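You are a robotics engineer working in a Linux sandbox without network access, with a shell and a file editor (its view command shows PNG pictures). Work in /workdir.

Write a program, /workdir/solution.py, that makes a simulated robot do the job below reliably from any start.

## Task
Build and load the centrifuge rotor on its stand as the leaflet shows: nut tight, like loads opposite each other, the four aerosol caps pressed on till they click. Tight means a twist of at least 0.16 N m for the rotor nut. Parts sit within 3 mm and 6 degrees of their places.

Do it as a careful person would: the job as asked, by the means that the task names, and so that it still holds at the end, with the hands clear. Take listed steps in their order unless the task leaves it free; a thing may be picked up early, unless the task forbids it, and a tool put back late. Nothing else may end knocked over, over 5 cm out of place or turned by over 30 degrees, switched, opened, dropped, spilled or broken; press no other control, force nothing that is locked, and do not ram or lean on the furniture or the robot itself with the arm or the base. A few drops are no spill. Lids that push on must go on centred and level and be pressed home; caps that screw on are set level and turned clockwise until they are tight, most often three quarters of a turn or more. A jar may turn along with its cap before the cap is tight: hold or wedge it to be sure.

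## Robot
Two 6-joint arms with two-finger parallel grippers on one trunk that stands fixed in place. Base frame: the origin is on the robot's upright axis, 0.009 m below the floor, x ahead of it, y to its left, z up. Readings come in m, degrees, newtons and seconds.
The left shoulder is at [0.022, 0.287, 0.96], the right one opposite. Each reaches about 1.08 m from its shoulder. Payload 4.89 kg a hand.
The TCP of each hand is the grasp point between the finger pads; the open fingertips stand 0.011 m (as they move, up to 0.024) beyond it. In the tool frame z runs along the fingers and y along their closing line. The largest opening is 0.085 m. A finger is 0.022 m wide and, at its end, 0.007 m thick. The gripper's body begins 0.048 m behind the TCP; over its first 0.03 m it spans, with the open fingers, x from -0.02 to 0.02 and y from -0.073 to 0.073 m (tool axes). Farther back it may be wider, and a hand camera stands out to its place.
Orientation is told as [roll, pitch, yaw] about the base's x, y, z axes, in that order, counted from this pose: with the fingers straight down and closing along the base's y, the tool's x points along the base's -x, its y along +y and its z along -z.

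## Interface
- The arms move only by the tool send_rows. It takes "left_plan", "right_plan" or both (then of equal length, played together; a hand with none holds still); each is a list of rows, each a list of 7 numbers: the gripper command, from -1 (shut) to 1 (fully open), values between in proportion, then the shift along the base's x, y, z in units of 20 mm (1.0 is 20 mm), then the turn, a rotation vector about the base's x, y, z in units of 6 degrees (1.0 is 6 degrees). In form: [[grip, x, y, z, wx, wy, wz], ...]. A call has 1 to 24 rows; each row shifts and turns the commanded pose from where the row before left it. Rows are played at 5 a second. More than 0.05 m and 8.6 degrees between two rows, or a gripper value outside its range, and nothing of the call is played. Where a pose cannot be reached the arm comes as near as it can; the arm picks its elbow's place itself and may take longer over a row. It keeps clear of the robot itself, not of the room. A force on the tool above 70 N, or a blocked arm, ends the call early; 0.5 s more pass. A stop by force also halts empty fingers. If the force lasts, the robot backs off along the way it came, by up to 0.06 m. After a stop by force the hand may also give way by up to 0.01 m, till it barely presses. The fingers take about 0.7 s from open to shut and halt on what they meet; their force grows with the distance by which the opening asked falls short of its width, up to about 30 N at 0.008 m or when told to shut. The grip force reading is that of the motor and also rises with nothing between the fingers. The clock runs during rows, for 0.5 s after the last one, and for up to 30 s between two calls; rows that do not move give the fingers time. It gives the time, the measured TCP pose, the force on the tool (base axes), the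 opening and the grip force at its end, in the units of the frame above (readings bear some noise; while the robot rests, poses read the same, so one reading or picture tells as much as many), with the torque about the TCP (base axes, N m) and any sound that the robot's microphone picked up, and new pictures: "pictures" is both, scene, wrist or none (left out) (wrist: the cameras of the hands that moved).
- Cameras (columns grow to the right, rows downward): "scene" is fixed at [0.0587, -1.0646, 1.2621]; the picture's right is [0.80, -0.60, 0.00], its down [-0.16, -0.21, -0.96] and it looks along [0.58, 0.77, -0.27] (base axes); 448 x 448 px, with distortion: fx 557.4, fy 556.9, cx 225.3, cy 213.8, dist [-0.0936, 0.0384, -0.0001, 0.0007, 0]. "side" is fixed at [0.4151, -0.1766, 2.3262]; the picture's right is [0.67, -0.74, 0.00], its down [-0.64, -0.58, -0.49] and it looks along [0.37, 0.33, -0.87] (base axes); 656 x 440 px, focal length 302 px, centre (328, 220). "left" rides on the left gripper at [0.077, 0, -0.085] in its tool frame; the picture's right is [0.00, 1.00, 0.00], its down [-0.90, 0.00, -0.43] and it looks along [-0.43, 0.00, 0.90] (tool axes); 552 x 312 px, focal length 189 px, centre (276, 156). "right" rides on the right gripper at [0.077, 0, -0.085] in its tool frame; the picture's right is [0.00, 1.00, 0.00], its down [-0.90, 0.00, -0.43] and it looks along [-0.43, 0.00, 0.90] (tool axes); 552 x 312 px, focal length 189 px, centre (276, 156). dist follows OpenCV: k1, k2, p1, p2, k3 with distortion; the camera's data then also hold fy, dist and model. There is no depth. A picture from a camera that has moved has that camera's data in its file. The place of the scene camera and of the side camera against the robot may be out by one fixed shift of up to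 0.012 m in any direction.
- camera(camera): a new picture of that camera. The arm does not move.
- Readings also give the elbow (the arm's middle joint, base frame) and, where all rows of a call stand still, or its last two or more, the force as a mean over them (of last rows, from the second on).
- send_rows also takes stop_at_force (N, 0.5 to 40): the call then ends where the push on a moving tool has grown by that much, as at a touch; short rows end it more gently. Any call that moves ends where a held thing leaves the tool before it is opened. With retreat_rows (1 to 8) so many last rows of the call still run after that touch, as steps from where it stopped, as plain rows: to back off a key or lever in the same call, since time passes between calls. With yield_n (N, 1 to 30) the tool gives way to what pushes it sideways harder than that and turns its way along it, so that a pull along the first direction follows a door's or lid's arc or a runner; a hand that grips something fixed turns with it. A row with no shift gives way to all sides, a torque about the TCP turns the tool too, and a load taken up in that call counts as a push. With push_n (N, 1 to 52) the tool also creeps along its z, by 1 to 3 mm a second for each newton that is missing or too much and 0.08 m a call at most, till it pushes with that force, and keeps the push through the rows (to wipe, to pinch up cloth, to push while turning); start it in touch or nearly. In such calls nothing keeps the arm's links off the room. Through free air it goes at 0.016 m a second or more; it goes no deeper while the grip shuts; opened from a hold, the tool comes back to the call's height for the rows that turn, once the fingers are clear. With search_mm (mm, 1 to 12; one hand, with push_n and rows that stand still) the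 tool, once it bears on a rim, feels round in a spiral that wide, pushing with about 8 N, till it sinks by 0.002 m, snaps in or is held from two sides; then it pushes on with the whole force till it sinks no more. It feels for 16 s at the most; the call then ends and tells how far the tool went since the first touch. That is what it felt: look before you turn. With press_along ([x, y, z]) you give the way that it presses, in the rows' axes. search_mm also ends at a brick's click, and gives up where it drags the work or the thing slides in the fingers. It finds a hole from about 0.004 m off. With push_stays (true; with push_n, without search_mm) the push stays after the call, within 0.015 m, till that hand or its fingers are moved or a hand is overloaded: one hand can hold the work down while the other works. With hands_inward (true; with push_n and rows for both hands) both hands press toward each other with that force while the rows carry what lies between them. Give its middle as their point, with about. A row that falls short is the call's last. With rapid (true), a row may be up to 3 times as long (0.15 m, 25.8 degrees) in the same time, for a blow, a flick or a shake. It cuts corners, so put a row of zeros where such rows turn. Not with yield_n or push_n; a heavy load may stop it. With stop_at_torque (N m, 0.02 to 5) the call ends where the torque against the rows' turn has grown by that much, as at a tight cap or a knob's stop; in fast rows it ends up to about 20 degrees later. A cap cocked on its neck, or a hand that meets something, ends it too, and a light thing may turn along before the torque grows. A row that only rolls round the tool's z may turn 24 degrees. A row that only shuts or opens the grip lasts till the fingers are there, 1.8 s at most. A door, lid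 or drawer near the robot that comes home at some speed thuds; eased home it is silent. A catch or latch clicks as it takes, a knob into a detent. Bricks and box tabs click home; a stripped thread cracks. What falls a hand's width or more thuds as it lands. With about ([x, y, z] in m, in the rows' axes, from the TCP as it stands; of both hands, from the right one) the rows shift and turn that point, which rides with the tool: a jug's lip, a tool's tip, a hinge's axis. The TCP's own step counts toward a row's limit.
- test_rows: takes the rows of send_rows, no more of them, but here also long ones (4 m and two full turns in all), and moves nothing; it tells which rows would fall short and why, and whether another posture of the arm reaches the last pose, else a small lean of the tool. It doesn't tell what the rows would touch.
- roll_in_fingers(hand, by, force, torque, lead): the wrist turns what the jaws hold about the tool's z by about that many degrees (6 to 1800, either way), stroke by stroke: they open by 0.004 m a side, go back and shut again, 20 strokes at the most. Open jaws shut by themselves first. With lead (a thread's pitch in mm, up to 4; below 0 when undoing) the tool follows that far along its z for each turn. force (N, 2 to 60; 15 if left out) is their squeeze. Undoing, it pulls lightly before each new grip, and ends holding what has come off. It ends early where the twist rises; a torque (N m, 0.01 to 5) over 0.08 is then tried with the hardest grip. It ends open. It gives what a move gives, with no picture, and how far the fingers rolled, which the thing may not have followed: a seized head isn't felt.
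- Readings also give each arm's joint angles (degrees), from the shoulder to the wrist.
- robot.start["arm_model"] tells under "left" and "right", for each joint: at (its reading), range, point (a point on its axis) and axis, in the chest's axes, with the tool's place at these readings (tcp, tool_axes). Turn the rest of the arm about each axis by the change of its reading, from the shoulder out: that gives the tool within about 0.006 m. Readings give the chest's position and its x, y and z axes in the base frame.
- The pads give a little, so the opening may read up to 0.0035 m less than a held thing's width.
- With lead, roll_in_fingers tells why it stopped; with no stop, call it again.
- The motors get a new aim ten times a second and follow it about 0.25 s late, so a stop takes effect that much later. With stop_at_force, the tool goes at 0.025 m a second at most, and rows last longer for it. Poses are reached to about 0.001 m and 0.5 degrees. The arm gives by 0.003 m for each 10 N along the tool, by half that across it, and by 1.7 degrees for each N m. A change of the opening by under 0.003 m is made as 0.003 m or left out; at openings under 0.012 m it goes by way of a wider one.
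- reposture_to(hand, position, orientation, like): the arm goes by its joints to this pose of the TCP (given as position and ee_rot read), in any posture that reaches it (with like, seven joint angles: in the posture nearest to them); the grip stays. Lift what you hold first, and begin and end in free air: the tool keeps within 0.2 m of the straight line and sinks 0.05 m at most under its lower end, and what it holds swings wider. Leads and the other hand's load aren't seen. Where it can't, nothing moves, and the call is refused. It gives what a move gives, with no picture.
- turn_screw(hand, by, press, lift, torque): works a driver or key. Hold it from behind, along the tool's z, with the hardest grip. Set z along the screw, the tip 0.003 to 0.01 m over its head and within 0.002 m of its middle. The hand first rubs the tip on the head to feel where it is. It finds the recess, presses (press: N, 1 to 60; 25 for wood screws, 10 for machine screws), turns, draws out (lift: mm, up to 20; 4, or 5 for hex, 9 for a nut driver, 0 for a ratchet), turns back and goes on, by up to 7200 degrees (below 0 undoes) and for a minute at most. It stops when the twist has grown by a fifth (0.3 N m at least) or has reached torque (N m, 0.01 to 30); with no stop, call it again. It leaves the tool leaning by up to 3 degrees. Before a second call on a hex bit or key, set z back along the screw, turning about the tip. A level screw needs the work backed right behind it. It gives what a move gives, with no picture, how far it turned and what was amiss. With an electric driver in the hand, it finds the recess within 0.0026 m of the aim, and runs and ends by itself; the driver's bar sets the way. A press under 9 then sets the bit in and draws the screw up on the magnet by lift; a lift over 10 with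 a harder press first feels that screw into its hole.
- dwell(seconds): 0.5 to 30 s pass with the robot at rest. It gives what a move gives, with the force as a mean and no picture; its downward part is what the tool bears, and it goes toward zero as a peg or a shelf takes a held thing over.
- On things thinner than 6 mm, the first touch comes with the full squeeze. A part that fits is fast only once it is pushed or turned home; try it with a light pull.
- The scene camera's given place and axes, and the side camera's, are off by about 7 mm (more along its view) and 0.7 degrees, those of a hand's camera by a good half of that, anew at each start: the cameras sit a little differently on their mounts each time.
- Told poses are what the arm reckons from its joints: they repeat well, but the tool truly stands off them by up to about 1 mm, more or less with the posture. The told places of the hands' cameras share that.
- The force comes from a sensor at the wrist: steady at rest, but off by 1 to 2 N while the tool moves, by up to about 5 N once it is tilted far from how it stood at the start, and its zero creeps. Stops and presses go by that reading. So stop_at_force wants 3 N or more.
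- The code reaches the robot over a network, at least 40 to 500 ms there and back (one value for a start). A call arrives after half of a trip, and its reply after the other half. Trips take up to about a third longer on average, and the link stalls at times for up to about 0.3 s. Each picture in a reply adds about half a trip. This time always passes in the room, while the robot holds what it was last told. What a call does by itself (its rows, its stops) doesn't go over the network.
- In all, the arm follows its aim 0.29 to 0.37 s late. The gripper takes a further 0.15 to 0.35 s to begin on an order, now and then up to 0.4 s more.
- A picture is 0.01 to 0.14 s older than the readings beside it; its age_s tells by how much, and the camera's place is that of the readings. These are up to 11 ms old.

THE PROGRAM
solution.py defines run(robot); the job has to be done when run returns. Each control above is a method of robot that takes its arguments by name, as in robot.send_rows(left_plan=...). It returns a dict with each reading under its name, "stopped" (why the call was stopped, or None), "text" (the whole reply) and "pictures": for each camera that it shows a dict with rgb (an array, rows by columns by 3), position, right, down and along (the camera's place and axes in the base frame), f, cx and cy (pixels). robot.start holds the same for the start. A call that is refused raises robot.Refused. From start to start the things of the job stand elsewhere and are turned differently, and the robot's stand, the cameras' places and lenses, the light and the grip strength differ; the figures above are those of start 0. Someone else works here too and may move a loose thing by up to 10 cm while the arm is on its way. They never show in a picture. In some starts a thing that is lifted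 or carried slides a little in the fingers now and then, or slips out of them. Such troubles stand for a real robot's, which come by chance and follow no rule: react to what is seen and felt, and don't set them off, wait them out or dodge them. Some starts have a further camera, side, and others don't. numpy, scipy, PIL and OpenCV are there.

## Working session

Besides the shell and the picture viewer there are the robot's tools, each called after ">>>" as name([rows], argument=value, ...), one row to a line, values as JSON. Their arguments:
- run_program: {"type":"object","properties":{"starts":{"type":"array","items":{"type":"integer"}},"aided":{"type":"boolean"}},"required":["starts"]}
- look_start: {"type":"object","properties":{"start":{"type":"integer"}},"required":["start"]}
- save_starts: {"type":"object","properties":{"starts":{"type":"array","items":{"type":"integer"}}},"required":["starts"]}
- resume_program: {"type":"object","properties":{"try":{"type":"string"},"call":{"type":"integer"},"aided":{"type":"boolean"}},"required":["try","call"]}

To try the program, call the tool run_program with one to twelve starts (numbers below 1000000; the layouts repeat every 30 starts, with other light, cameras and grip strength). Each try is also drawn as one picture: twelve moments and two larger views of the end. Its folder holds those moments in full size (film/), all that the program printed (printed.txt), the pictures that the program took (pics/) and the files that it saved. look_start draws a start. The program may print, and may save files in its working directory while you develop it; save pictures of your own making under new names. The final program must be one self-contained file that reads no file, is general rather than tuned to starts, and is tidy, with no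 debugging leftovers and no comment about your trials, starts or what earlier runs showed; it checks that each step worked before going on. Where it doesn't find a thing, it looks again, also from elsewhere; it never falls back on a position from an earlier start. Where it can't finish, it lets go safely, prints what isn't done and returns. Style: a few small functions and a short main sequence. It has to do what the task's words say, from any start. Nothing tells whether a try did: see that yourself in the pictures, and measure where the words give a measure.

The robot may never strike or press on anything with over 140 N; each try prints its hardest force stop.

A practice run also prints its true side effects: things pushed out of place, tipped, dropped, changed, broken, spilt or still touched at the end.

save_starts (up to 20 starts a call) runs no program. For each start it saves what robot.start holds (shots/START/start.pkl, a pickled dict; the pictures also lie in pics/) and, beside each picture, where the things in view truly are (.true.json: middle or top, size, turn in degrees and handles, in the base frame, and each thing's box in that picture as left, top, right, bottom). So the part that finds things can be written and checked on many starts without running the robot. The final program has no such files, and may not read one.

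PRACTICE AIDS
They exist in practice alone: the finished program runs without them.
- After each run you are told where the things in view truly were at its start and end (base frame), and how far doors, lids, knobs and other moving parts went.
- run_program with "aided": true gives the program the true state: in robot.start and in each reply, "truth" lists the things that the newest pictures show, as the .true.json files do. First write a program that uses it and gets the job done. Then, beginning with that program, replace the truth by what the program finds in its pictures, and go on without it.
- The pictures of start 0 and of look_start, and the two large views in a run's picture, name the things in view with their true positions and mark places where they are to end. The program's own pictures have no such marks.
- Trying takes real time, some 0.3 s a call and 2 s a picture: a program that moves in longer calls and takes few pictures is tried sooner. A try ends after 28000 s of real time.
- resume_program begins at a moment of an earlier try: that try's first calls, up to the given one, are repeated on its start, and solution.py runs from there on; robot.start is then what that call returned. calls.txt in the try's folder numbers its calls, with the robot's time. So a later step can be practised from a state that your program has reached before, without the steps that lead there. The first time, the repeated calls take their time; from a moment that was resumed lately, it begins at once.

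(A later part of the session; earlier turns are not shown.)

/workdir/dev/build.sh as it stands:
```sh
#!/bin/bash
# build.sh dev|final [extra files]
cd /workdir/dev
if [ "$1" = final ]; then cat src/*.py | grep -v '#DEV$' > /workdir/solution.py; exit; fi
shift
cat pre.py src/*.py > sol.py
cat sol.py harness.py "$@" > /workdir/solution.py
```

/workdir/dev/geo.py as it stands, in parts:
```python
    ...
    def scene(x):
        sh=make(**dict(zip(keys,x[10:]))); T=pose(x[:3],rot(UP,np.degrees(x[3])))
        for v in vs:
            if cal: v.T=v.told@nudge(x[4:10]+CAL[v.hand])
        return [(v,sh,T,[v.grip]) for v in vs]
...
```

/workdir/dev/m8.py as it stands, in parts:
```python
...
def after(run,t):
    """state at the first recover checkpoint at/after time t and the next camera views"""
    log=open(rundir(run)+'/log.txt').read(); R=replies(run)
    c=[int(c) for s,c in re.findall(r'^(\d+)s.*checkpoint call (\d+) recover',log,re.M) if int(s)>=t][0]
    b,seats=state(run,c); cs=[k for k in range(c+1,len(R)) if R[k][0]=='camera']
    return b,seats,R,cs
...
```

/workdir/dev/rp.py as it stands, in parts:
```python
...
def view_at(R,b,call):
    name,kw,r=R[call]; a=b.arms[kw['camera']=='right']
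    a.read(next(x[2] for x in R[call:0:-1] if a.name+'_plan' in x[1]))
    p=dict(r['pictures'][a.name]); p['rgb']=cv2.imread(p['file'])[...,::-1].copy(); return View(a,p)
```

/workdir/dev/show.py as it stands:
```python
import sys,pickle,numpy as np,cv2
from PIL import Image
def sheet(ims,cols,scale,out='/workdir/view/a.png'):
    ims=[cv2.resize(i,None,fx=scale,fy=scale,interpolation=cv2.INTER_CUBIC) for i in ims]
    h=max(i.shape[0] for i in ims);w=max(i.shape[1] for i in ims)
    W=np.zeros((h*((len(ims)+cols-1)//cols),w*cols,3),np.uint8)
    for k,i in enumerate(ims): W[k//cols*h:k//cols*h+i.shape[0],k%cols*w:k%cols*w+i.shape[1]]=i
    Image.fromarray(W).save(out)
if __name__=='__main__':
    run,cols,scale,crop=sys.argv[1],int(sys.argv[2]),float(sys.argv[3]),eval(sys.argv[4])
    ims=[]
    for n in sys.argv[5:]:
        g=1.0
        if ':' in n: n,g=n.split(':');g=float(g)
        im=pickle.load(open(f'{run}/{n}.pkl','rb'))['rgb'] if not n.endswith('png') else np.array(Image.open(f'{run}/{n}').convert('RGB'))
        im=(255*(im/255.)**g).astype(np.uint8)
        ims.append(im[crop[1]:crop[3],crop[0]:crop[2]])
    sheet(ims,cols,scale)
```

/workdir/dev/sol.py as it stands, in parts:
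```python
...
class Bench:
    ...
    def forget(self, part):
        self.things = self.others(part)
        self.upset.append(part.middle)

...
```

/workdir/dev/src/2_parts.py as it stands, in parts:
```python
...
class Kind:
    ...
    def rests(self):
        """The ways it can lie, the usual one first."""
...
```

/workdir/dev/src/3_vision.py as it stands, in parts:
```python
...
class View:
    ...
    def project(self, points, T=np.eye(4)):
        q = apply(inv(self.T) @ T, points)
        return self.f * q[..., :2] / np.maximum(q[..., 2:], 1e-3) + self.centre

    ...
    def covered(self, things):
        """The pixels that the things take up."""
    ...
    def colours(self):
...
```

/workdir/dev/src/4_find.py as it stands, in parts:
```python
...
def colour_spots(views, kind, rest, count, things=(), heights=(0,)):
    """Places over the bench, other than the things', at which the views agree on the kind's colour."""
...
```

```bash
cd /workdir/dev && cat src/8_* src/9_*
```

```text
# ---------------------------------------------------------------- handling the parts

TOUCH, SEATED, ON_DRIVE = 4, 0.0025, 0.011


def reach_down(bench, arm, tool):
    """Brings the open fingers down to the tool pose, feeling for anything in their way."""
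    travel(bench, arm, raised(tool, 0.035))
    if not arm.follow([tool], stop_at_force=TOUCH) and norm(gap(arm.T, tool)[0]) > 0.003:
        raise Trouble("the fingers met something on their way down")


def pick(bench, move):
    """Takes hold of the part, after a close look at where it is now."""
    arm, part, grasp, wider = move.arm, move.part, move.grasp, WIDER_PER_DEGREE * abs(move.skew)
    part.T, arm.wanted = move.start, min(grasp.width + FINGER_PLAY + wider, WIDE)
    view = peek(bench, arm, [raised(spun(part, move.skew) @ grasp.T, 0.05) @ shift(-0.02 * X)])
    seen = check_place(bench, part, view)
    snap("pick", [view], [part], part.kind.name, *gap(move.start, part.T), seen)  #DEV
    if not check_bench(bench, [view]):
        raise Trouble("a part is no longer where it was")
    reach_down(bench, arm, spun(part, move.skew) @ grasp.T)
    view = arm.look()
    still = check_place(bench, part, view)
    snap("close", [view], [part], *gap(move.start, part.T), still)  #DEV
    if still < min(0.4 * seen, 0.2):
        raise Trouble("the part is no longer between the fingers")
    arm.grip(grasp.width, wider)
    part.T = part.picked_at = spun(part, np.interp(arm.opening - grasp.width, [0.001, wider + 0.001], [move.skew, 0]))
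    part.pass_to(arm)
    part.local[1, 3] -= (part.local @ grasp.T)[1, 3]


def check_place(bench, part, view):
    """Fits where a part stands on the bench, and tells how surely it is there."""
    spread = (0.002, 0.002, 0.0001, 0, 0, 0.05 if part.kind.folds or part.T[2, 2] < 0.9 else 0)
    refine(part, outlines([view], [part], bench.things), shift(part.middle), spread)
    return presence([view], part, bench.things)


def check_hold(part, views):
    """Fits how the part sits in the fingers, where it may have slid or swung a little."""
    arm, before, fits = part.holder, part.T, []
    views = [view.carried_along() for view in views]
    pads = arm.T @ shift((fingertip(arm.opening) - 0.011) * Z)
    slides = grid(np.arange(-0.012, 0.0121, 0.001), [0], np.arange(-0.008, 0.02, 0.001)) @ pads[:3, :3].T
    guesses = [(before, 0.0004, 0)]
    for swing in range(-15, 16, 3):
        part.T = pads @ turn(Y, swing) @ inv(pads) @ before
        scores = sum(o.likeness(slides) for o in outlines(views, [part], most=120)) * (1 - 8 * norm(slides, axis=1))
        slide = slides[scores.argmax()]
        guesses.append((shift(slide) @ part.T, 0.002, 0.08 + 0.007 * abs(swing) + 5 * norm(slide)))
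    for part.T, slack, doubt in guesses:
        refine(part, outlines(views, [part]), pads, (slack + 0.0005, 0.002, slack, 0.01, 0.03, 0.01), (4, 2, 1.5))
        fits.append((support(outlines(views, [part])) - doubt, part.T))
    note("hold", *[x for s, T in (fits[0], max(fits[1:], key=FIRST)) for x in (s, inv(pads)[:3, :3] @ (apply(T @ inv(before), pads[:3, 3]) - pads[:3, 3]), (inv(pads)[:3, :3] @ gap(before, T)[1]).round(1).tolist())], "SLID" * (max(fits, key=FIRST) is not fits[0]))  #DEV
    part.T = max(fits, key=FIRST)[1]


def check_swing(bench, bucket, views):
    """Fits how far a bucket with its load has swung on its pins."""
    def lines():
        return [o for view in views for o in outlines([view], group, view.as_then(bench.things), most=800)]

    def likeness(swing):
        bucket.T = before @ PIVOT @ turn(Y, swing) @ inv(PIVOT)
        return sum(o.share * o.likeness(np.zeros((1, 2)))[0] for o in seen) * (1 - abs(swing) / 100)

    group, before = [bucket, *bench.carried_by(bucket)], bucket.T
    seen = lines()
    likeness(max(range(-15, 16), key=likeness) if seen else 0)
    refine(bucket, lines(), bucket.T @ PIVOT, (0.001, 0.0015, 0.0003, 0.003, 0.03, 0.015))
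    snap("swing", views, group, gap(before @ PIVOT, bucket.T @ PIVOT)[0], (bucket.T[:3, :3].T @ gap(before, bucket.T)[1]).round(1).tolist(), "now", swing_of(bucket), support(lines()))  #DEV


def swing_of(bucket):
    return -np.degrees(np.arcsin(bucket.T[2, 0]))


def check_target(bench, seat, views):
    """Fits the stand, the cross or the swinging bucket that the seat belongs to."""
    base = seat.holder.holder if seat.kind in TUBES else seat.holder
    if base.kind is BUCKET:
        return check_swing(bench, base, views)
    group = [base, *bench.carried_by(base)]
    before = base.T  #DEV
    lines = [o for view in views for o in outlines([view], group, view.as_then(bench.things), most=800)]
    yaw = 0.05 * any(part.kind is CROSS for part in group)
    refine(bench.stand, lines, bench.stand.T, (0.002, 0.002, 0, 0, 0, yaw), (5, 4, 3, 2, 1.5))
    snap("target", views, group, base.kind.name, gap(before, base.T)[0], (base.T[:3, :3].T @ gap(before, base.T)[1]).round(1).tolist(), support(lines))  #DEV


def tool_for(part, pose):
    """The tool pose that puts the held part there."""
    return pose @ inv(part.local)


def lower(part, goal, entry=0):
    """Lowers a held part, slowest where it enters and where it ends. Gives the height left to its goal."""
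    tool, now = tool_for(part, goal), part.T[2, 3] - goal[2, 3]
    heights = np.r_[now, np.arange(entry + 0.004, max(entry - 0.007, 0.011), -0.002), np.linspace(0.011, -0.001, 8)]
    part.holder.follow([raised(tool, h) for h in heights if h <= now], stop_at_force=TOUCH)
    note("lowered", gap(goal, part.T)[0], gap(goal, part.T)[1].round(1).tolist())  #DEV
    return part.T[2, 3] - goal[2, 3]


def back_off(bench, arm):
    """Opens the fingers, goes up and gives a picture of what they held."""
    arm.let_go()
    return peek(bench, arm, [raised(arm.T, 0.045) @ shift(-0.01 * X)], [raised(arm.T, 0.015), raised(arm.T, 0.04)])


def lift_off(part):
    """Poses that take a part just picked straight up, out of any rack."""
    return [raised(part.holder.T, h) for h in ((0.008, 0.025, 0.05) if part.kind in TUBES else (0.005, 0.02))]


def set_down(bench, move):
    """Puts the held part on the bench, to take it anew from there."""
    arm, part = move.arm, move.part
    view = peek(bench, arm, [raised(tool_for(part, move.goal), 0.03)], lift_off(part))
    check_hold(part, [view])
    snap("down", [view], [part])  #DEV
    if lower(part, move.goal) > 0.011:
        raise Trouble("something is in the way on the bench")
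    part.holder, part.local = None, move.goal
    view = back_off(bench, arm)
    check_place(bench, part, view)
    check_bench(bench, [view])
    if part not in bench.things:
        raise Trouble(f"the {part.kind.name} didn't stay where it was put")


def put_aside(bench, part, planned=()):
    """Puts a loose or held part on a free spot of the bench, away from the planned things too."""
    for step in (set_down,) if part.holder else (pick, set_down):
        places = resting_places(bench, part.kind, [*bench.things, *planned]) + [part.picked_at] * bool(part.holder)
        move = places and plan_move(bench, part, places, skews=SKEWS)
        if not move or np.isinf(move.cost):
            raise Trouble(f"there is no place to put the {part.kind.name} aside")
        note("plan", "aside " + move.part.kind.name, move.cost, move.arm.name, (round(move.grasp[1] * 1000), move.grasp[2], int(move.skew)), move.start[:3, 3], move.goal[:3, 3], False)  #DEV
        step(bench, move)


def make_room(bench, parts):
    """Puts loose neighbours aside till the hand can get at one of the parts, and gives that one."""
    for crowd, part in product((0, 6), parts):
        blockers = sorted(set(bench.loose()) - {part}, key=lambda t: norm(t.middle - part.middle))[:crowd]
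        if can_pick(bench, part, bench.others(*blockers)):
            for thing in blockers[::-1]:
                if can_pick(bench, part, [thing, *bench.others(*blockers)]):
                    blockers.remove(thing)
            for thing in sorted(blockers, key=lambda t: t.middle[0]):
                put_aside(bench, thing)
            return part
    raise Trouble(f"no hand can get at the {parts[0].kind.name}")


def ease_in(part, goal, zero):
    """Feels for the way in with a light push, twisting the cross to and fro on its drive. True if it went in."""
    def height():
        return part.T[2, 3] - goal[2, 3]

    arm, cross = part.holder, part.kind is CROSS
    if not cross or height() > 0.02:
        arm.push(zero + 6, search_mm=4)
    for twist in (2.5, -5, 7.5, -10, 12.5, -15):
        if cross and ON_DRIVE < height() < 0.02:
            arm.follow([tool_for(part, part.T @ turn(Z, twist * min(t, 1))) for t in np.linspace(0.1, 1.4, 10)],
                       push_n=float(max(zero + 6, 1)), press_along=[0, 0, -1])
            note("twisted", twist, height())  #DEV
    if cross and height() < ON_DRIVE:
        arm.push(zero + 10, rows=10)
    note("eased", gap(goal, part.T)[0], gap(goal, part.T)[1].round(1).tolist())  #DEV
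    return height() < (ON_DRIVE if cross else SEATED)


def bring(bench, move, seat):
    """Carries the held part over its seat, lines the two up by sight and lowers it in."""
    arm, part, kind = move.arm, move.part, seat.kind
    offset, first, heights = inv(seat.T) @ move.goal, lift_off(part), []
    entry = kind.entry - offset[2, 3]
    for miss in np.array([0 * X, X, -X, 1.5 * Y, -1.5 * Y]) * 0.0008:
        over = raised(tool_for(part, seat.T @ offset), entry + 0.02)
        views = [peek(bench, arm, [over @ shift(side * Y) for side in (0.055, -0.055)], first), peek(bench, arm, [over])]
        check_hold(part, views)
        snap("held", views[-1:], [part])  #DEV
        check_target(bench, seat, views)
        goal, zero, arm.heard = seat.T @ shift(miss) @ offset, arm.force[2], ""
        heights.append(lower(part, goal, entry))
        blocked = heights[-1] > (0.02 if kind is CAP else entry + 0.003)
        if heights[-1] < SEATED or not blocked and ease_in(part, goal, zero):
            seat.fast = kind is CAP and press(arm, zero, arm.squeeze)
            return
        if kind is CAP and len(heights) > 1 and min(heights) > 0.045:
            flip(part)
            raise Trouble("the cap's closed end is down")
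        first = [raised(tool_for(part, goal), max(entry, heights[-1]) + 0.015)]
    raise Trouble(f"the {kind.name} doesn't go in")


def seen_seated(bench, seat, views, least):
    """Whether the views, or else further ones, show a part in the seat; if so, it is known to be there from now on."""
    bench.things = [*bench.others(seat), seat]
    for view in chain(views, (look_at(bench, seat.middle, 0.2, 60, aside) for aside in (30, -30))):
        if views:
            check_target(bench, seat, [view])
        snap("seated", [view], [seat], seat.kind.name, presence([view], seat, bench.things))  #DEV
        if presence([view], seat, bench.things) > least:
            return True
    bench.things.remove(seat)
    return False


def take(bench, seat):
    """Gets a part of the seat's kind into a hand, by way of the bench if it needs another grasp. Gives the move."""
    parts = bench.loose(seat.kind)
    if not parts:
        raise Trouble(f"no {seat.kind.name} is to be seen")
    for _ in range(5):
        if not any(can_pick(bench, part, bench.things, STRAIGHT) for part in parts):
            part = make_room(bench, parts)
            if not can_pick(bench, part, bench.things, STRAIGHT):
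                put_aside(bench, part)
        move = best_move(bench, parts, seat)
        pick(bench, move)
        if move.final:
            return move
        set_down(bench, move)
        parts = [move.part]
    raise Trouble(f"the {seat.kind.name} can't be turned the right way")


def place(bench, seat):
    """Gets a part into the seat, unless a lost one has dropped into it."""
    if seat.kind in bench.missing() and seen_seated(bench, seat, [], SURE):
        return
    move = take(bench, seat)
    bring(bench, move, seat)
    bench.things = [*bench.others(move.part), seat]
    if not seen_seated(bench, seat, [back_off(bench, move.arm)], 0.3):
        raise Trouble(f"the {seat.kind.name} didn't stay in its seat")


# ---------------------------------------------------------------- the caps

def press(arm, zero, most):
    """Presses harder and harder, up to a force, and eases off again. True if there was a click."""
    for force in np.linspace(12, most, int(most / 5)):
        if "snap" not in arm.heard:
            arm.push(zero + force, rows=4)
    arm.push(zero + 2, rows=4)
    return "snap" in arm.heard


def hold_on(bench, cap):
    """The hand, tool pose and width of the best grasp on a cap in the rotor."""
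    costs, turns = hold_costs(bench.arms, CAP, grasps(CAP), [cap.T], bench.others(cap))
    _, a, g = best = np.unravel_index(costs.argmin(), costs.shape)
    if np.isinf(costs[best]):
        raise Trouble("no hand can get at a cap")
    return bench.arms[a], cap.T @ symmetries(CAP)[turns[best]] @ grasps(CAP)[g].T, grasps(CAP)[g].width


def press_on_top(bench, cap):
    """Presses a cap home with the fingertips, which can push harder than the grip holds."""
    arm, tool, _ = hold_on(bench, cap)
    arm.wanted, arm.heard = 0.016, ""
    tips = apply(tool, np.array([0.011 * np.clip(-10 * tool[2, 0], -1, 1), 0, fingertip(arm.wanted)]))
    tool = shift(apply(cap.T, CAP.height * Z) - tips) @ tool
    travel(bench, arm, raised(tool, 0.02))
    zero = arm.force[2]
    if arm.follow([raised(tool, -0.006)], pace=0.002, stop_at_force=TOUCH):
        raise Trouble("the fingers don't feel the cap")
    cap.fast = press(arm, zero, 52)
    arm.follow([raised(tool, 0.025)])
    if not cap.fast:
        raise Trouble("the cap doesn't click")


def level_buckets(bench):
    """Looks over the finished rotor and sets straight any bucket that hangs askew; it rolls back a little."""
    caps = [t for t in bench.carried_by(bench.stand) if t.kind is CAP]
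    for limit in (2, 2.4, 2.8, 5):
        views = [look_at(bench, bench.stand.middle + 0.05 * Z, 0.22, 60, aside) for aside in (35, -35)]
        for cap in caps:
            check_swing(bench, cap.holder, views)
        askew = [cap for cap in caps if abs(swing_of(cap.holder)) > limit]
        if not askew:
            return
        for cap in askew:
            (arm, tool, width), pivot, swing = hold_on(bench, cap), cap.holder.T @ PIVOT, swing_of(cap.holder)
            straighten = pivot @ turn(Y, -swing - 1.2 * np.sign(swing)) @ inv(pivot)
            arm.wanted = width + FINGER_PLAY
            reach_down(bench, arm, tool)
            arm.grip(width)
            arm.follow([straighten @ tool], pace=0.002)
            cap.holder.T = straighten @ cap.holder.T
            back_off(bench, arm)
    raise Trouble("a bucket doesn't stay level")


# ---------------------------------------------------------------- the nut

PITCH, SNUG, TIGHT, STEP = 0.00125, 0.12, 0.25, 8


def nut_stroke(bench, nut):
    """The hand and its poses about the nut, clockwise, that make the longest clear stroke."""
    strokes, lowest = [], bench.stand.T @ shift((NUT_SEAT + 0.002) * Z)
    for arm, grasp in product(bench.arms, [g for g in grasps(NUT) if abs(g.tilt) <= 50]):
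        poses = np.array([lowest @ turn(Z, -angle) @ grasp.T for angle in range(0, 720, STEP)])
        clear = clearance(arm, poses, grasp.width + FINGER_PLAY, bench.others(nut)) > 0.002
        clear &= arm.reaches(raised(poses, 0.05))
        clear[1:] &= abs(np.diff(arm.joints(poses), axis=0)).max(1) < 2 * STEP
        run = max(np.split(poses, np.flatnonzero(~clear)), key=len)[1:]
        strokes.append((len(run) - abs(grasp.tilt) / 4, arm, run))
    note("stroke", *[x for s, a, r in [max(strokes, key=FIRST)] for x in (s, a.name, len(r) * STEP)])  #DEV
    return max(strokes, key=FIRST)[1:]


def twist(arm, nut, start, angles, torque):
    """Grips the nut, turns it through the angles or up to the torque, lets go and turns back. True if it resisted."""
    height, axis = nut.local[2, 3] - NUT_SEAT, nut.T
    heights = np.maximum(height - PITCH * angles / 360, 0)
    poses = [axis @ turn(Z, -angle) @ inv(axis) @ start for angle in angles]
    arm.grip(NUT.widths[0])
    before = arm.moment[2]  #DEV
    arm.follow([raised(T, h) for T, h in zip(poses[1:], heights[1:])], stop_at_torque=torque)
    resisted = "torque" in (arm.stopped or "")
    done = np.argmin([norm(gap(T, arm.T)[1]) for T in poses])
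    note("twist", resisted, angles[done], heights[done], before - arm.moment[2], arm.force)  #DEV
    nut.local[2, 3] = NUT_SEAT + heights[done]
    arm.let_go()
    arm.follow([raised(T, heights[done]) for T in poses[done::-1]])
    return resisted


def tighten(bench, nut):
    """Runs the nut down its stud stroke by stroke, till it is snug and then stands a slow, firm twist."""
    arm, poses = nut_stroke(bench, nut)
    arm.wanted = NUT.widths[0] + FINGER_PLAY
    reach_down(bench, arm, raised(poses[0], nut.local[2, 3] - NUT_SEAT))
    stroke, slow = STEP * np.arange(len(poses)), np.arange(0, min(STEP * len(poses), 72), 1.5)
    for _ in range(3600 // stroke[-1] + 1):
        if twist(arm, nut, poses[0], stroke, SNUG) and twist(arm, nut, poses[0], slow, TIGHT):
            nut.fast = True
            nut.local[2, 3] = NUT_SEAT
            view = back_off(bench, arm)
            snap("tight", [view], [nut], presence([view], nut, bench.things))  #DEV
            return
    raise Trouble("the nut doesn't get tight")


# ---------------------------------------------------------------- the job

NUT_SEAT, TRIES = 0.096, 8


def list_seats(bench):
    """Every part at its place in the rotor, in the leaflet's order; within a step, the farthest first."""
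    def seat(kind, holder, local):
        return Part(kind, holder.T @ local, holder)

    stand = bench.stand
    shoulder = min((arm.shoulder for arm in bench.arms), key=lambda s: norm(s - stand.middle))
    cross = seat(CROSS, stand, shift(0.05 * Z))
    buckets = [seat(BUCKET, cross, turn(Z, a) @ shift([0.072, 0, 0.0159]) @ inv(PIVOT)) for a in (0, 180, 90, 270)]
    pairs = sorted((buckets[:2], buckets[2:]), key=lambda pair: abs(pair[0].T[:3, 0] @ (stand.middle - shoulder)))
    yellow, red = ([seat(kind, bucket, shift(0.0046 * Z)) for bucket in pair] for kind, pair in zip(ADAPTERS, pairs))
    steps = ([cross], [seat(NUT, stand, shift((NUT_SEAT + 0.0075) * Z))], buckets, yellow, red,
             [seat(YELLOW_TUBE, adapter, shift([0, y, 0.0313])) for adapter in yellow for y in (-0.0115, 0.0115)]
             + [seat(RED_TUBE, adapter, shift(0.0134 * Z)) for adapter in red],
             [seat(CAP, bucket, shift(0.0674 * Z)) for bucket in buckets])
    return [s for step in steps for s in sorted(step, key=lambda s: -norm(s.middle - shoulder))]


def fetch_early(bench, seats):
    """Brings those parts forward that the growing rotor would hide from the hands."""
    for part in bench.loose():
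        last = max(i for i, seat in enumerate(seats) if seat.kind is part.kind)
        if not can_pick(bench, part, [bench.stand, *seats[:last]]) and can_pick(bench, part, [bench.stand]):
            make_room(bench, [part])
            put_aside(bench, part, seats)


def install(bench, seat):
    if seat not in bench.things:
        place(bench, seat)
    if seat.kind is NUT:
        tighten(bench, seat)
    if seat.kind is CAP and not seat.fast:
        press_on_top(bench, seat)


def free_hands(bench):
    """Takes the hands up out of the work and puts down what they still hold."""
    for arm in bench.arms:
        held = bench.load_of(arm)[2]
        if held and not arm.gripped:
            bench.forget(held)
        if arm.wanted == 0 and held not in bench.things:
            arm.let_go()
        if arm.T[2, 3] < 0.22:
            bench.upset.append(arm.T[:3, 3])
            arm.follow([lifted(arm, arm.T, min(arm.T[2, 3] + rise, 0.23)) for rise in (0.01, 0.04, HOVER)])
        if held in bench.things:
            check_hold(held, [arm.look()])
            put_aside(bench, held)


def recover(bench):
    """Frees the hands, looks again where things went wrong and finds what is missing."""
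    free_hands(bench)
    while bench.stand and bench.upset:
        spot = bench.upset[0] * [1, 1, 0]
        views = [look_at(bench, spot + 0.03 * Z, 0.28, *way) for way in ((85, 0), (65, 50), (65, -50))]
        check_bench(bench, views)
        take_stock(bench, views, anyhow=True)
        snap("again", views, bench.things, [k.name for k in bench.missing()])  #DEV
        bench.upset = [p for p in bench.upset if bench.missing() and norm(p[:2] - spot[:2]) > 0.1]
    if bench.stand:
        seek(bench)


def persist(step, bench, *details):
    """Does a step; after a mishap, sorts things out and tries it again."""
    for attempt in range(TRIES):
        try:
            if attempt:
                recover(bench)
            return step(bench, *details)
        except Trouble as trouble:
            note("!! TROUBLE", trouble)  #DEV
            if attempt == TRIES - 1:
                raise


def leave(bench):
    """Takes the hands away; what they can't put on a free spot, they let go where it touches down."""
    with suppress(Trouble):
        free_hands(bench)
    for arm in bench.arms:
        with suppress(Trouble):
            if arm.gripped:
                arm.follow([raised(arm.T, -arm.T[2, 3])], stop_at_force=TOUCH)
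                bench.things = bench.load_of(arm)[1]
                back_off(bench, arm)
            park(bench, arm)


def run(robot):
    bench, seats = Bench(robot), []
    try:
        persist(survey, bench)
        seats = list_seats(bench)
        persist(fetch_early, bench, seats)
        for seat in seats:
            persist(install, bench, seat)
        persist(level_buckets, bench)
        print("Done.")
    except Trouble as trouble:
        left = [s.kind.name for s in seats if s not in bench.things or s.kind in (NUT, CAP) and not s.fast]
        print(f"Gave up: {trouble}. Not done:", ", ".join([*left, "levelling"]) if seats else "everything")
    leave(bench)
```

```bash
cd /workdir/dev && cat pre.py harness.py ed.py m8.py m9.py sv.py t_dry.py l.sh rp.py; ls ../runs | tail -30
```

```text
import os
for _k in ("OMP_NUM_THREADS", "OPENBLAS_NUM_THREADS"): os.environ[_k] = "1"
import numpy as np, time, pickle, cv2
cv2.setNumThreads(1)
LOG = [None]
CLOCK = [0.0]
def note(*a):
    s = " ".join(np.array2string(x * (1000 if abs(x).max(initial=0) < 2 else 1), precision=1, suppress_small=True, max_line_width=200) if isinstance(x, np.ndarray) else (f"{x:.3g}" if isinstance(x, (float, np.floating)) else str(x)) for x in a)
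    if LOG[0] is None: print(s)
    elif LOG[0]: LOG[0].write(f"{CLOCK[0]:.0f}s cpu{time.process_time():.0f} {s}\n"); LOG[0].flush()
SNAPS = [0]
CALLS = [0]
def snap(name, views, parts, *a):
    SNAPS[0] += 1
    note(f"[{SNAPS[0]}]", name, *a)
    if not LOG[0]: return
    ims = []
    for v in views:
        im = cv2.resize(v.rgb, None, fx=2, fy=2, interpolation=cv2.INTER_CUBIC)
        for k, p in enumerate(parts):
            for o in outlines([v], [p], parts if name != "doubt" else (), most=1000):
                for q in (o.trace()[0] + .5) * 2 - .5: cv2.circle(im, (int(q[0] * 16), int(q[1] * 16)), 8, (0, 255, 0) if k == 0 else (255, 0, 255), -1, cv2.LINE_AA, 4)
        ims.append(im)
    cv2.imwrite(f"snap{SNAPS[0]:03d}.jpg", np.vstack(ims)[..., ::-1], [cv2.IMWRITE_JPEG_QUALITY, 88])
def kinds():
    return {k.name: k for k in (*STOCK, RACK)}
def checkpoint(bench, seats, name):
    note("== checkpoint call", CALLS[0], name)
    if not LOG[0]: return
    every = list(bench.things) + [s for s in seats if s not in bench.things]
    rows = [(p.kind.name, p.local, every.index(p.holder) if p.holder in every else p.holder and p.holder.name, {k: v for k, v in vars(p).items() if k not in ("kind", "shape", "holder", "local")}) for p in every]
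    pickle.dump(dict(rows=rows, n=len(bench.things), seats=[every.index(s) for s in seats], area=bench.area, upset=bench.upset, name=name, time=CLOCK[0],
                     arms=[{k: v for k, v in vars(a).items() if k not in ("robot", "reply")} for a in bench.arms]), open(f"ck{CALLS[0]:04d}.pkl", "wb"))
def load_state(bench, f):
    d = pickle.load(open(f, "rb")); every = [Part(kinds()[r[0]], r[1]) for r in d["rows"]]
    for p, r in zip(every, d["rows"]): p.holder = None if r[2] is None else bench.arms[r[2] == "right"] if isinstance(r[2], str) else every[r[2]]; vars(p).update(r[3])
    bench.things, bench.area = every[:d["n"]], d["area"]; bench.stand = next(t for t in every if t.kind is STAND)
    for a, v in zip(bench.arms, d["arms"]): vars(a).update(v)
    bench.upset, bench.ckname = d.get("upset", []), d.get("name")
    return [every[i] for i in d["seats"]]
def restore(bench):
    import glob
    st = bench.arms[0].robot.start
    if st["time"] < 1: return None
    for f in sorted(glob.glob("/workdir/runs/*/ck*.pkl"), reverse=True):
        d = pickle.load(open(f, "rb"))
        if abs(d["time"] - st["time"]) < 3 and all(np.allclose(v["told"], a.told, atol=1.5e-3) for a, v in zip(bench.arms, d["arms"])):
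            note("restored", f, d["time"], st["time"]); return load_state(bench, f)
    raise SystemExit("no checkpoint")


class Logged:
    SKIP = ("left joints allow", "right joints allow", "time", "left_", "right_", "chest", "stopped")
    def __init__(s, robot): s._r = robot; s.start = robot.start; s.Refused = robot.Refused; s.seen = set()
    def __getattr__(s, name):
        def call(**kw):
            CALLS[0] += 1
            r = getattr(s._r, name)(**kw); CLOCK[0] = r.get("time", CLOCK[0])
            rec = dict(r); rec["pictures"] = {k: {a: b for a, b in p.items() if a != "rgb"} for k, p in r.get("pictures", {}).items()}
            with open("replies.pkl", "ab") as f: pickle.dump((name, kw, rec), f)
            if name != "camera":
                h = "left" if "left_plan" in kw or kw.get("hand") == "left" else "right"
                rows = kw.get(h + "_plan", []); opts = {k: v for k, v in kw.items() if not k.endswith("_plan")}
                extra = [l for l in r["text"].split("\n") if l.strip() and not l.startswith(s.SKIP) and (l not in s.seen or "so far" not in l)]
                s.seen.update(extra)
                note(f"  #{CALLS[0]} {h[0]}{len(rows)}", opts or "", np.array(r[h + "_position"]), r[h + "_ee_rot"], "F", r[h + "_force"], "M", r[h + "_moment"], "o", r[h + "_opening"], r[h + "_grasp_force"], "STOP " + r["stopped"].split(";")[0][11:].replace("the force on the tool changed by as much as was asked", "touch") if r["stopped"] else "", *extra)
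            if os.path.exists("/workdir/dev/ABORT"): raise SystemExit("aborted")
            return r
        return call


SEATS = []
_survey, _list_seats, _fetch, _install, _level, _recover = survey, list_seats, fetch_early, install, level_buckets, recover
def survey(bench):
    SEATS[:] = restore(bench) or []
    if not SEATS: _survey(bench)
def list_seats(bench):
    SEATS[:] = SEATS or _list_seats(bench)
    return SEATS
def again(bench):
    if getattr(bench, "ckname", "") == "recover":
        bench.ckname = ""; raise Trouble("resumed")
def fetch_early(bench, seats):
    if seats[0] not in bench.things: again(bench); checkpoint(bench, seats, "fetch"); _fetch(bench, seats)
def install(bench, seat):
    if seat in bench.things and (seat.fast or seat.kind not in (NUT, CAP)): return
    again(bench); checkpoint(bench, SEATS, seat.kind.name); _install(bench, seat)
def level_buckets(bench):
    again(bench); checkpoint(bench, SEATS, "level"); _level(bench)
def recover(bench):
    if SEATS: checkpoint(bench, SEATS, "recover")
    _recover(bench)
_run = run
def run(robot):
    import traceback
    LOG[0] = open("log.txt", "w"); CLOCK[0] = robot.start["time"]
    try: _run(Logged(robot))
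    except BaseException:
        note(traceback.format_exc()); print(traceback.format_exc()[-300:])
    import resource
    note("END maxrss", resource.getrusage(resource.RUSAGE_SELF).ru_maxrss // 1024)
import re
def sub(f,a,b):
    import glob
    f=glob.glob(f'/workdir/dev/src/{f}*')[0] if not '/' in f else f
    s=open(f).read(); assert s.count(a)==1,(f,s.count(a),a); open(f,'w').write(s.replace(a,b,1))
def put(name,code):
    """replace a top-level def/class (with decorators) wherever it is"""
    import glob
    for f in glob.glob('/workdir/dev/src/*.py'):
        s=open(f).read()
        m=re.search(r'^(@.*\n)*(def|class) %s\b.*\n(?:(?:[ ].*)?\n)*'%name,s,re.M)
        if m:
            code=code.strip('\n')
            open(f,'w').write(s[:m.start()]+(code+'\n\n\n' if code else '')+s[m.end():]); return
    raise KeyError(name)
from rp import *
import re
def after(run,t):
    """state at the first recover checkpoint at/after time t and the next camera views"""
    log=open(rundir(run)+'/log.txt').read(); R=replies(run)
    c=[int(c) for s,c in re.findall(r'^(\d+)s.*checkpoint call (\d+) recover',log,re.M) if int(s)>=t][0]
    b,seats=state(run,c); cs=[k for k in range(c+1,len(R)) if R[k][0]=='camera']
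    return b,seats,R,cs
if __name__=='__main__':
  ims=[]
  for run,t in [a.split(':') for a in sys.argv[1:]]:
    b,seats,R,cs=after(run,int(t)); held=[t for t in b.things if t.holder in b.arms][0]; b.forget(held); kind=held.kind
    views=[view_at(R,b,c) for c in cs[:3]]
    t0=time.time(); spots=colour_spots(views,kind,kind.rests[min(1,len(kind.rests)-1)],3,b.things,np.arange(0,0.11,0.012)); print(run,kind.name,time.time()-t0)
    for spot in spots:
        t0=time.time(); s,p=match_tumbled(views,kind,spot,b.things); note('  ',spot,float(s),p.middle,p.T[2,:3],time.time()-t0)
from m8 import *
for run,t in [a.split(':') for a in sys.argv[1:]]:
    b,seats,R,cs=after(run,int(t)); held=[t for t in b.things if t.holder in b.arms]
    if held: b.forget(held[0])
    views=[view_at(R,b,c) for c in cs[:3]]
    t0=time.time(); check_bench(b,views); take_stock(b,views,True); print(run,round(time.time()-t0),[k.name for k in b.missing()])
# redo recorded surveys and compare with the recorded result
from rp import *
sol.note=lambda *a:None
for run in sys.argv[1:]:
    R=replies(run); ref,_=state(run,0); b=Bench(RB(int(run.split('_')[1])))
    views=[view_at(R,b,c) for c in [c for c in range(1,60) if R[c][0]=='camera'][:14]]
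    t0=time.time(); ok=first_stock(b,views)
    d=[(min(norm(p.middle-q.middle) for q in ref.things if q.kind is p.kind),p) for p in b.things]
    print(run,ok,round(time.time()-t0),[k.name for k in b.missing()],[(p.kind.name,(p.middle*1000).round().tolist()) for e,p in d if e>0.003],end='; ',flush=True)
from t_find import *
import traceback
NAMES={'rotor stand':STAND,'rotor cross':CROSS,'rotor bucket':BUCKET,'yellow tube adapter':YELLOW_ADAPTER,'red tube adapter':RED_ADAPTER,'short yellow sample tube':YELLOW_TUBE,'long red sample tube':RED_TUBE}
class Robot:
    Refused=KeyError
    def __init__(s,k):
        s.start=pickle.load(open(f'/workdir/shots/{k%30}/start.pkl','rb')); s.r=dict(s.start); s.t=0; s.calls=0; s.turned=0; s.worst=1
    def send_rows(s,**kw):
        h='left' if 'left_plan' in kw else 'right'; r=s.r; r['stopped']=None; r['heard']='snap' if kw.get('push_n',0)>20 else ''
        p=np.array(r[h+'_position']); R=Rotation.from_euler('xyz',r[h+'_ee_rot'],degrees=True); assert 0<len(kw[h+'_plan'])<=24
        for row in kw[h+'_plan']:
            assert norm(row[1:4])*.02<=.05 and norm(row[4:])*6<=8.6 and abs(row[0])<=1,row
            p=p+np.array(row[1:4])*.02; R=Rotation.from_rotvec(np.array(row[4:])*6,degrees=True)*R
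            s.t+=max(.2,norm(row[1:4])*.02/.025*('stop_at_force' in kw))
            if 'stop_at_torque' in kw:
                s.turned-=row[6]*6
                if s.turned>2100: r['stopped']='torque'; break
        s.t+=.8; s.calls+=1
        r[h+'_position']=p.tolist(); r[h+'_ee_rot']=R.as_euler('xyz',degrees=True).tolist()
        if row[0]>-1: r[h+'_opening']=(row[0]+1)*.0425
        return dict(r)
def setup(k):
    b=Bench(Robot(k)); rng=np.random.default_rng(k)
    for a in b.arms: a.origin=np.array([0,0,[t for t in truth(k) if t['name']=='rotor stand'][0]['foot_top_z'][0]])
    for t in truth(k):
        kind=NAMES[t['name']]; b.things.append(Part(kind,shift([*t['centre'][:2],0])@turn(Z,t['yaw'] or 0)@kind.upright))
    b.stand=[t for t in b.things if t.kind is STAND][0]
    b.things.append(rack_under([t for t in b.things if t.kind in TUBES]))
    for kind in (NUT,CAP,CAP,CAP,CAP):
        for i in range(10000):
            p=np.array([rng.uniform(.6,1.0),b.stand.middle[1]+rng.uniform(-.05,.42),.02])
            if p[1]<.57 and min(t.shape.distance(apply(inv(t.T),p)) for t in b.things)>(.06 if kind is CAP else .045): break
        b.things.append(Part(kind,shift(p*[1,1,0])@turn(Z,rng.uniform(0,360))@kind.rests[int(kind is CAP and rng.random()<.15)]))
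    b.area=cv2.convexHull(np.array([t.middle[:2] for t in b.things],np.float32))
    return b
def fake_grip(arm,width,*a):
    arm.wanted=0; arm.robot.r[arm.name+'_opening']=width; arm.robot.r[arm.name+'_grasp_force']=30; arm.stay(5); arm.gripped=width
log=[]
def stub():
    Arm.grip=fake_grip
    for n in ('refine','outlines','snap','survey','find_drive','checkpoint'): setattr(sol,n,lambda *a,**k:None)
    for n in ('presence','mouth_evidence','check_hold','check_target','check_bench','check_swing'): setattr(sol,n,lambda *a,**k:1.0)
    Arm.look=lambda s:None
    def nt(*a):
        if a[0]=='plan': log.append(('' if a[-1] else '~')+''.join(w[0] for w in a[1].split())+a[3][0].upper()+str(a[4][1])+('s%d'%a[4][2] if a[4][2] else ''))
        if a[0]=='stroke' and isinstance(a[2],str): log.append('[%s %d t%d]'%(a[2][0],a[3],(a[3]/8-a[1])*4))
    sol.note=nt
if __name__=='__main__':
  stub()
  for k in eval(sys.argv[1]):
    b=setup(k); log.clear(); t0=time.process_time()
    seats=list_seats(b)
    for seat in [None]+seats:
        try: install(b,seat) if seat else fetch_early(b,seats)
        except Trouble as e:
            log.append('!!'+str(e)+'@'+'>'.join(f.name for f in traceback.extract_tb(e.__traceback__)[2:-2])); break
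    r=b.arms[0].robot; print(k,'cpu%.0f t%.0f n%d'%(time.process_time()-t0,r.t,r.calls),*log,flush=True)
#!/bin/bash
# l.sh run from_time to_time [grep] [width]
awk -v a=$2 -v b=$3 '{t=$1+0} t>=a && t<=b' /workdir/runs/${1/_/_start}/log.txt | cut -d' ' -f1,3- | grep -E "${4:-.}" | sed -E "s/ +/ /g; s/, /,/g; s/'press_along': \[0,0,-1\]//; s/'stop_at_force'/saf/; s/\((left|right) hand\)//; s/ M \[[^]]*\]//; s/'push_n': ([0-9]+\.?[0-9]?)[0-9]*/push \1/; s/np.float64//g" | cut -c1-${5:-150}
from t_find import *
import os
def rundir(run): return min(glob.glob(f'/workdir/runs/{run.replace("_","_start")}*'),key=len)
def replies(run):
    out=[None]; d=rundir(run); f=open(d+'/replies.pkl','rb')
    pics=iter([p for p in sorted(glob.glob(d+'/pics/*.png'),key=lambda p:int(os.path.basename(p).split('_')[0])) if not os.path.basename(p).startswith('000')])
    while True:
        try: r=pickle.load(f)
        except EOFError: return out
        for p in r[2]['pictures'].values(): p['file']=next(pics,None)
        out.append(r)
class RB:
    def __init__(s,k): s.start=pickle.load(open(f'/workdir/shots/{k%30}/start.pkl','rb'))
def state(run,call):
    d=rundir(run); b=Bench(RB(int(run.split('_')[1]))); f=([f for f in sorted(glob.glob(d+'/ck*.pkl')) if int(f[-8:-4])<=call] or sorted(glob.glob(d+'/ck*.pkl'))[:1])[-1]
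    return b,load_state(b,f)
def view_at(R,b,call):
    name,kw,r=R[call]; a=b.arms[kw['camera']=='right']
    a.read(next(x[2] for x in R[call:0:-1] if a.name+'_plan' in x[1]))
    p=dict(r['pictures'][a.name]); p['rgb']=cv2.imread(p['file'])[...,::-1].copy(); return View(a,p)
008_start1
008_start24
008_start3
008_start6
008_start8
008_start9
009_start0
009_start1
010_start0
010_start1
011_start30
011_start31
011_start32
011_start33
011_start34
011_start36
011_start38
011_start39
012_start35
012_start37
012_start40
012_start41
012_start42
012_start43
012_start44
012_start45
012_start46
012_start49
012_start59
012_start63
```

```bash
cd /workdir/dev && cp -r src src_v3 && grep -h "calibrated" ../runs/012_*/log.txt | sed -E 's/\[[-0-9. ]+\]//g' ; grep -h "calibrated" ../runs/011_*/log.txt | sed -E 's/\[[-0-9. ]+\]//g'; for r in ../runs/012_*; do echo $r $(tail -1 $r/log.txt | cut -d' ' -f1,2); grep TROUBLE $r/log.txt | cut -d' ' -f1,5- | head -12; done; cat t_find.py | head -30
```

```text
51s cpu7 calibrated 0.874     []
53s cpu7 calibrated 0.81     []
52s cpu7 calibrated 0.829     []
43s cpu8 calibrated 0.78     []
56s cpu7 calibrated 0.858     []
55s cpu7 calibrated 0.871     []
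57s cpu8 calibrated 0.795     []
47s cpu8 calibrated 0.837     []
48s cpu7 calibrated 0.864     []
50s cpu7 calibrated 0.832     []
49s cpu7 calibrated 0.897     []
46s cpu9 calibrated 0.834     ['bucket']
58s cpu7 calibrated 0.87     []
45s cpu7 calibrated 0.829     []
49s cpu7 calibrated 0.778     []
51s cpu8 calibrated 0.857     ['bucket']
49s cpu7 calibrated 0.881     []
55s cpu6 calibrated 0.852     []
49s cpu7 calibrated 0.886     []
44s cpu7 calibrated 0.884     []
../runs/012_start35 1038s cpu28
329s a part is no longer where it was
../runs/012_start37 1068s cpu27
../runs/012_start40 1078s cpu27
../runs/012_start41 902s cpu31
77s the part is no longer between the fingers
../runs/012_start42 534s cpu19
429s the part slipped out of the fingers
456s the part slipped out of the fingers
475s a part is no longer where it was
516s no hand can get at the bucket
528s no hand can get at the bucket
528s no hand can get at the bucket
528s no hand can get at the bucket
528s no hand can get at the bucket
528s no hand can get at the bucket
528s no hand can get at the bucket
528s no hand can get at the bucket
../runs/012_start43 1140s cpu29
536s the part slipped out of the fingers
../runs/012_start44 1278s cpu33
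462s the part slipped out of the fingers
626s a part is no longer where it was
954s a part is no longer where it was
1042s a part is no longer where it was
1216s no hand can get at a cap
1224s no hand can get at a cap
1232s no hand can get at a cap
1240s no hand can get at a cap
1248s no hand can get at a cap
1255s no hand can get at a cap
1263s no hand can get at a cap
1270s no hand can get at a cap
../runs/012_start45 930s cpu27
93s the fingers didn't close on the part
861s the part slipped out of the fingers
912s no hand can get at the cap
925s no hand can get at the cap
925s no hand can get at the cap
925s no hand can get at the cap
925s no hand can get at the cap
925s no hand can get at the cap
925s no hand can get at the cap
925s no hand can get at the cap
../runs/012_start46 965s cpu26
../runs/012_start49 938s cpu27
737s a part is no longer where it was
../runs/012_start59 986s cpu27
../runs/012_start63 680s cpu27
360s the part slipped out of the fingers
416s a part is no longer where it was
612s the part slipped out of the fingers
667s no hand can get at the yellow tube
676s no hand can get at the yellow tube
676s no hand can get at the yellow tube
676s no hand can get at the yellow tube
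676s no hand can get at the yellow tube
676s no hand can get at the yellow tube
676s no hand can get at the yellow tube
676s no hand can get at the yellow tube
from sol import *
import sol, sys, json, glob
from show import sheet
class FakeArm:
    def __init__(s): s.mount=np.eye(4); s.origin=np.array([0,0,0.74])
def truth(s):
    th={}
    for f in glob.glob(f'/workdir/shots/{s%30}/pics/*.true.json'):
        for t in json.load(open(f))['things']: th[(t['name'],tuple(t['centre']))]=t
    return list(th.values())
def draw(v,parts,scale=2,things=None):
    im=cv2.resize(v.rgb,None,fx=scale,fy=scale,interpolation=cv2.INTER_CUBIC)
    for o in outlines([v],parts,parts if things is None else things,most=1000):
        for p in (o.trace()[0]+.5)*scale-.5: cv2.circle(im,(int(p[0]*16),int(p[1]*16)),9,(0,255,0),-1,cv2.LINE_AA,4)
    return im
def loadviews(s):
    arms=[FakeArm(),FakeArm()]; views=[]
    for a,h in zip(arms,'lr'):
        for k in range(7):
            pic=pickle.load(open(f'/workdir/runs/008_start{s}/{h}{k}.pkl','rb'))
            a.opening=pic['opening']; a.told=shift(pic['p']); a.told[:3,:3]=pic['R']
            views.append(View(a,pic))
    return arms,views
if __name__=='__main__':
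  for s in map(int,sys.argv[1:]):
    arms,views=loadviews(s); t0=time.process_time()
    marks=[rough_match(views,k,spot) for k in (STAND,CROSS,*ADAPTERS) for spot in colour_spots(views,k,k.upright,STOCK[k])]
    t1=time.process_time()
    sup=calibrate(arms,views,marks,(14,8,4,3)); sup2=calibrate(arms,views,marks,(3,2,1.5))
    note('==',s,'sup',sup,sup2,'t',t1-t0,time.process_time()-t1,truth(s)[0]['foot_top_z'][0])
```

```bash
cd /workdir/dev && ./build.sh dev && cat > m10.py <<'E'
from m8 import *
b,seats,R,cs=after('012_42',456); held=[t for t in b.things if t.holder in b.arms][0]; print(held.middle); b.forget(held); kind=held.kind
views=[view_at(R,b,c) for c in cs[:3]]
spots=colour_spots(views,kind,kind.rests[1],12,b.things,np.arange(0,0.11,0.012)); print((np.array(spots)*1000).round().tolist())
ims=[]
alike=[t for t in b.things if kind.colour in (t.kind.colour,"grey","metal")]
for v in views:
    m=(v.colours['metal']*255*np.where(v.covered(alike),0.3,1)).astype(np.uint8); m=np.dstack([m]*3).copy(); im=v.rgb.copy()
    for i,s in enumerate(spots):
        p=v.project(s).astype(int); cv2.putText(m,str(i),tuple(int(x) for x in p),0,0.4,(255,0,0))
    ims.append(np.hstack([im,m]))
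cv2.imwrite('/tmp/a.png',np.vstack(ims)[...,::-1])
E
python3 m10.py
```

```text
[0.83466813 0.15925467 0.12900086]
[[1065.0, 50.0, 44.0], [1020.0, 70.0, 80.0], [1040.0, 415.0, 116.0], [1105.0, 30.0, 20.0], [1080.0, 455.0, 92.0], [575.0, 155.0, 20.0], [900.0, 235.0, 20.0], [1120.0, 505.0, 68.0], [1100.0, 405.0, 128.0], [1060.0, 270.0, 20.0], [1145.0, 445.0, 104.0], [625.0, 180.0, 80.0]]
```

View /tmp/a.png

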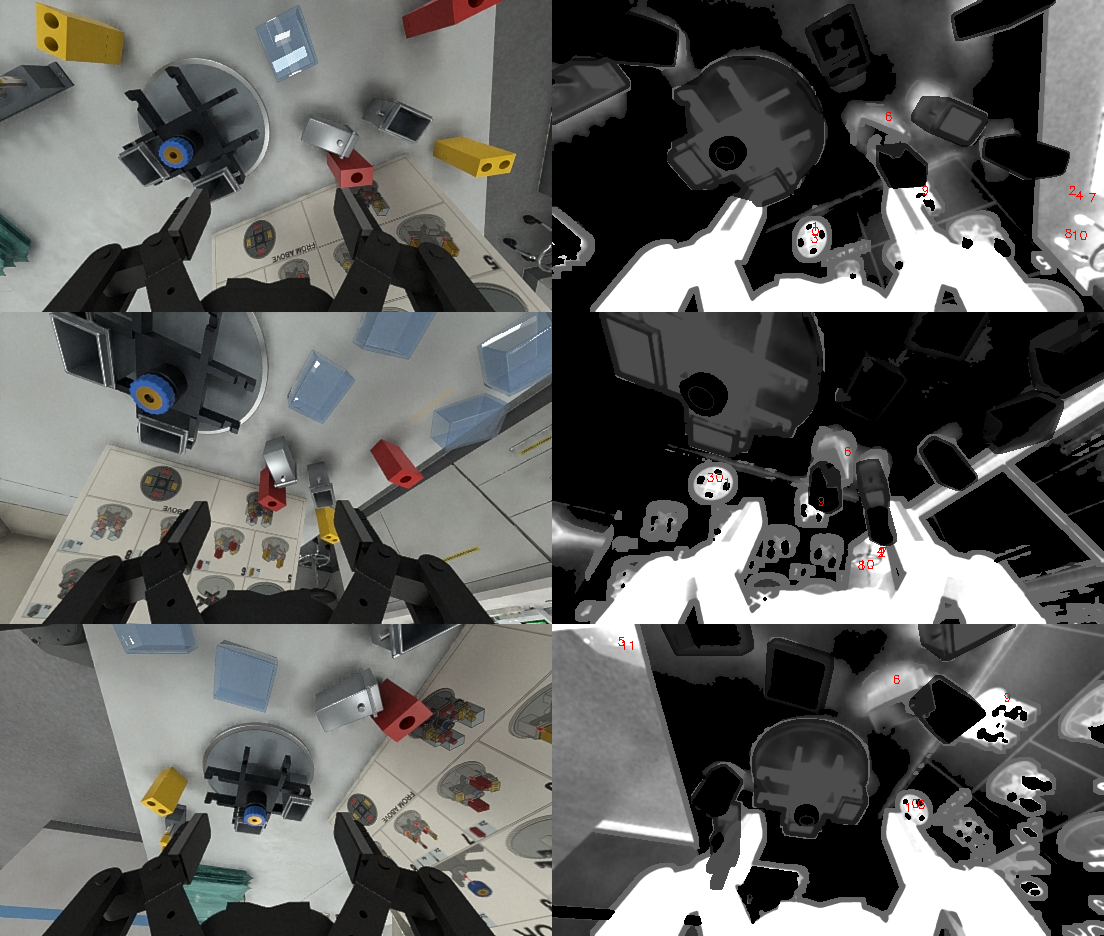

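```bash
cd /workdir/dev && python3 -c "
import cv2,numpy as np,glob
ims=[cv2.resize(cv2.imread(glob.glob(f'/workdir/shots/{k}/pics/*scene.png')[0]),(448,448)) for k in (12,15,3,14,5,7)]
cv2.imwrite('/tmp/a.png',np.vstack([np.hstack(ims[:3]),np.hstack(ims[3:])]))"
```

```text
(no output)
```

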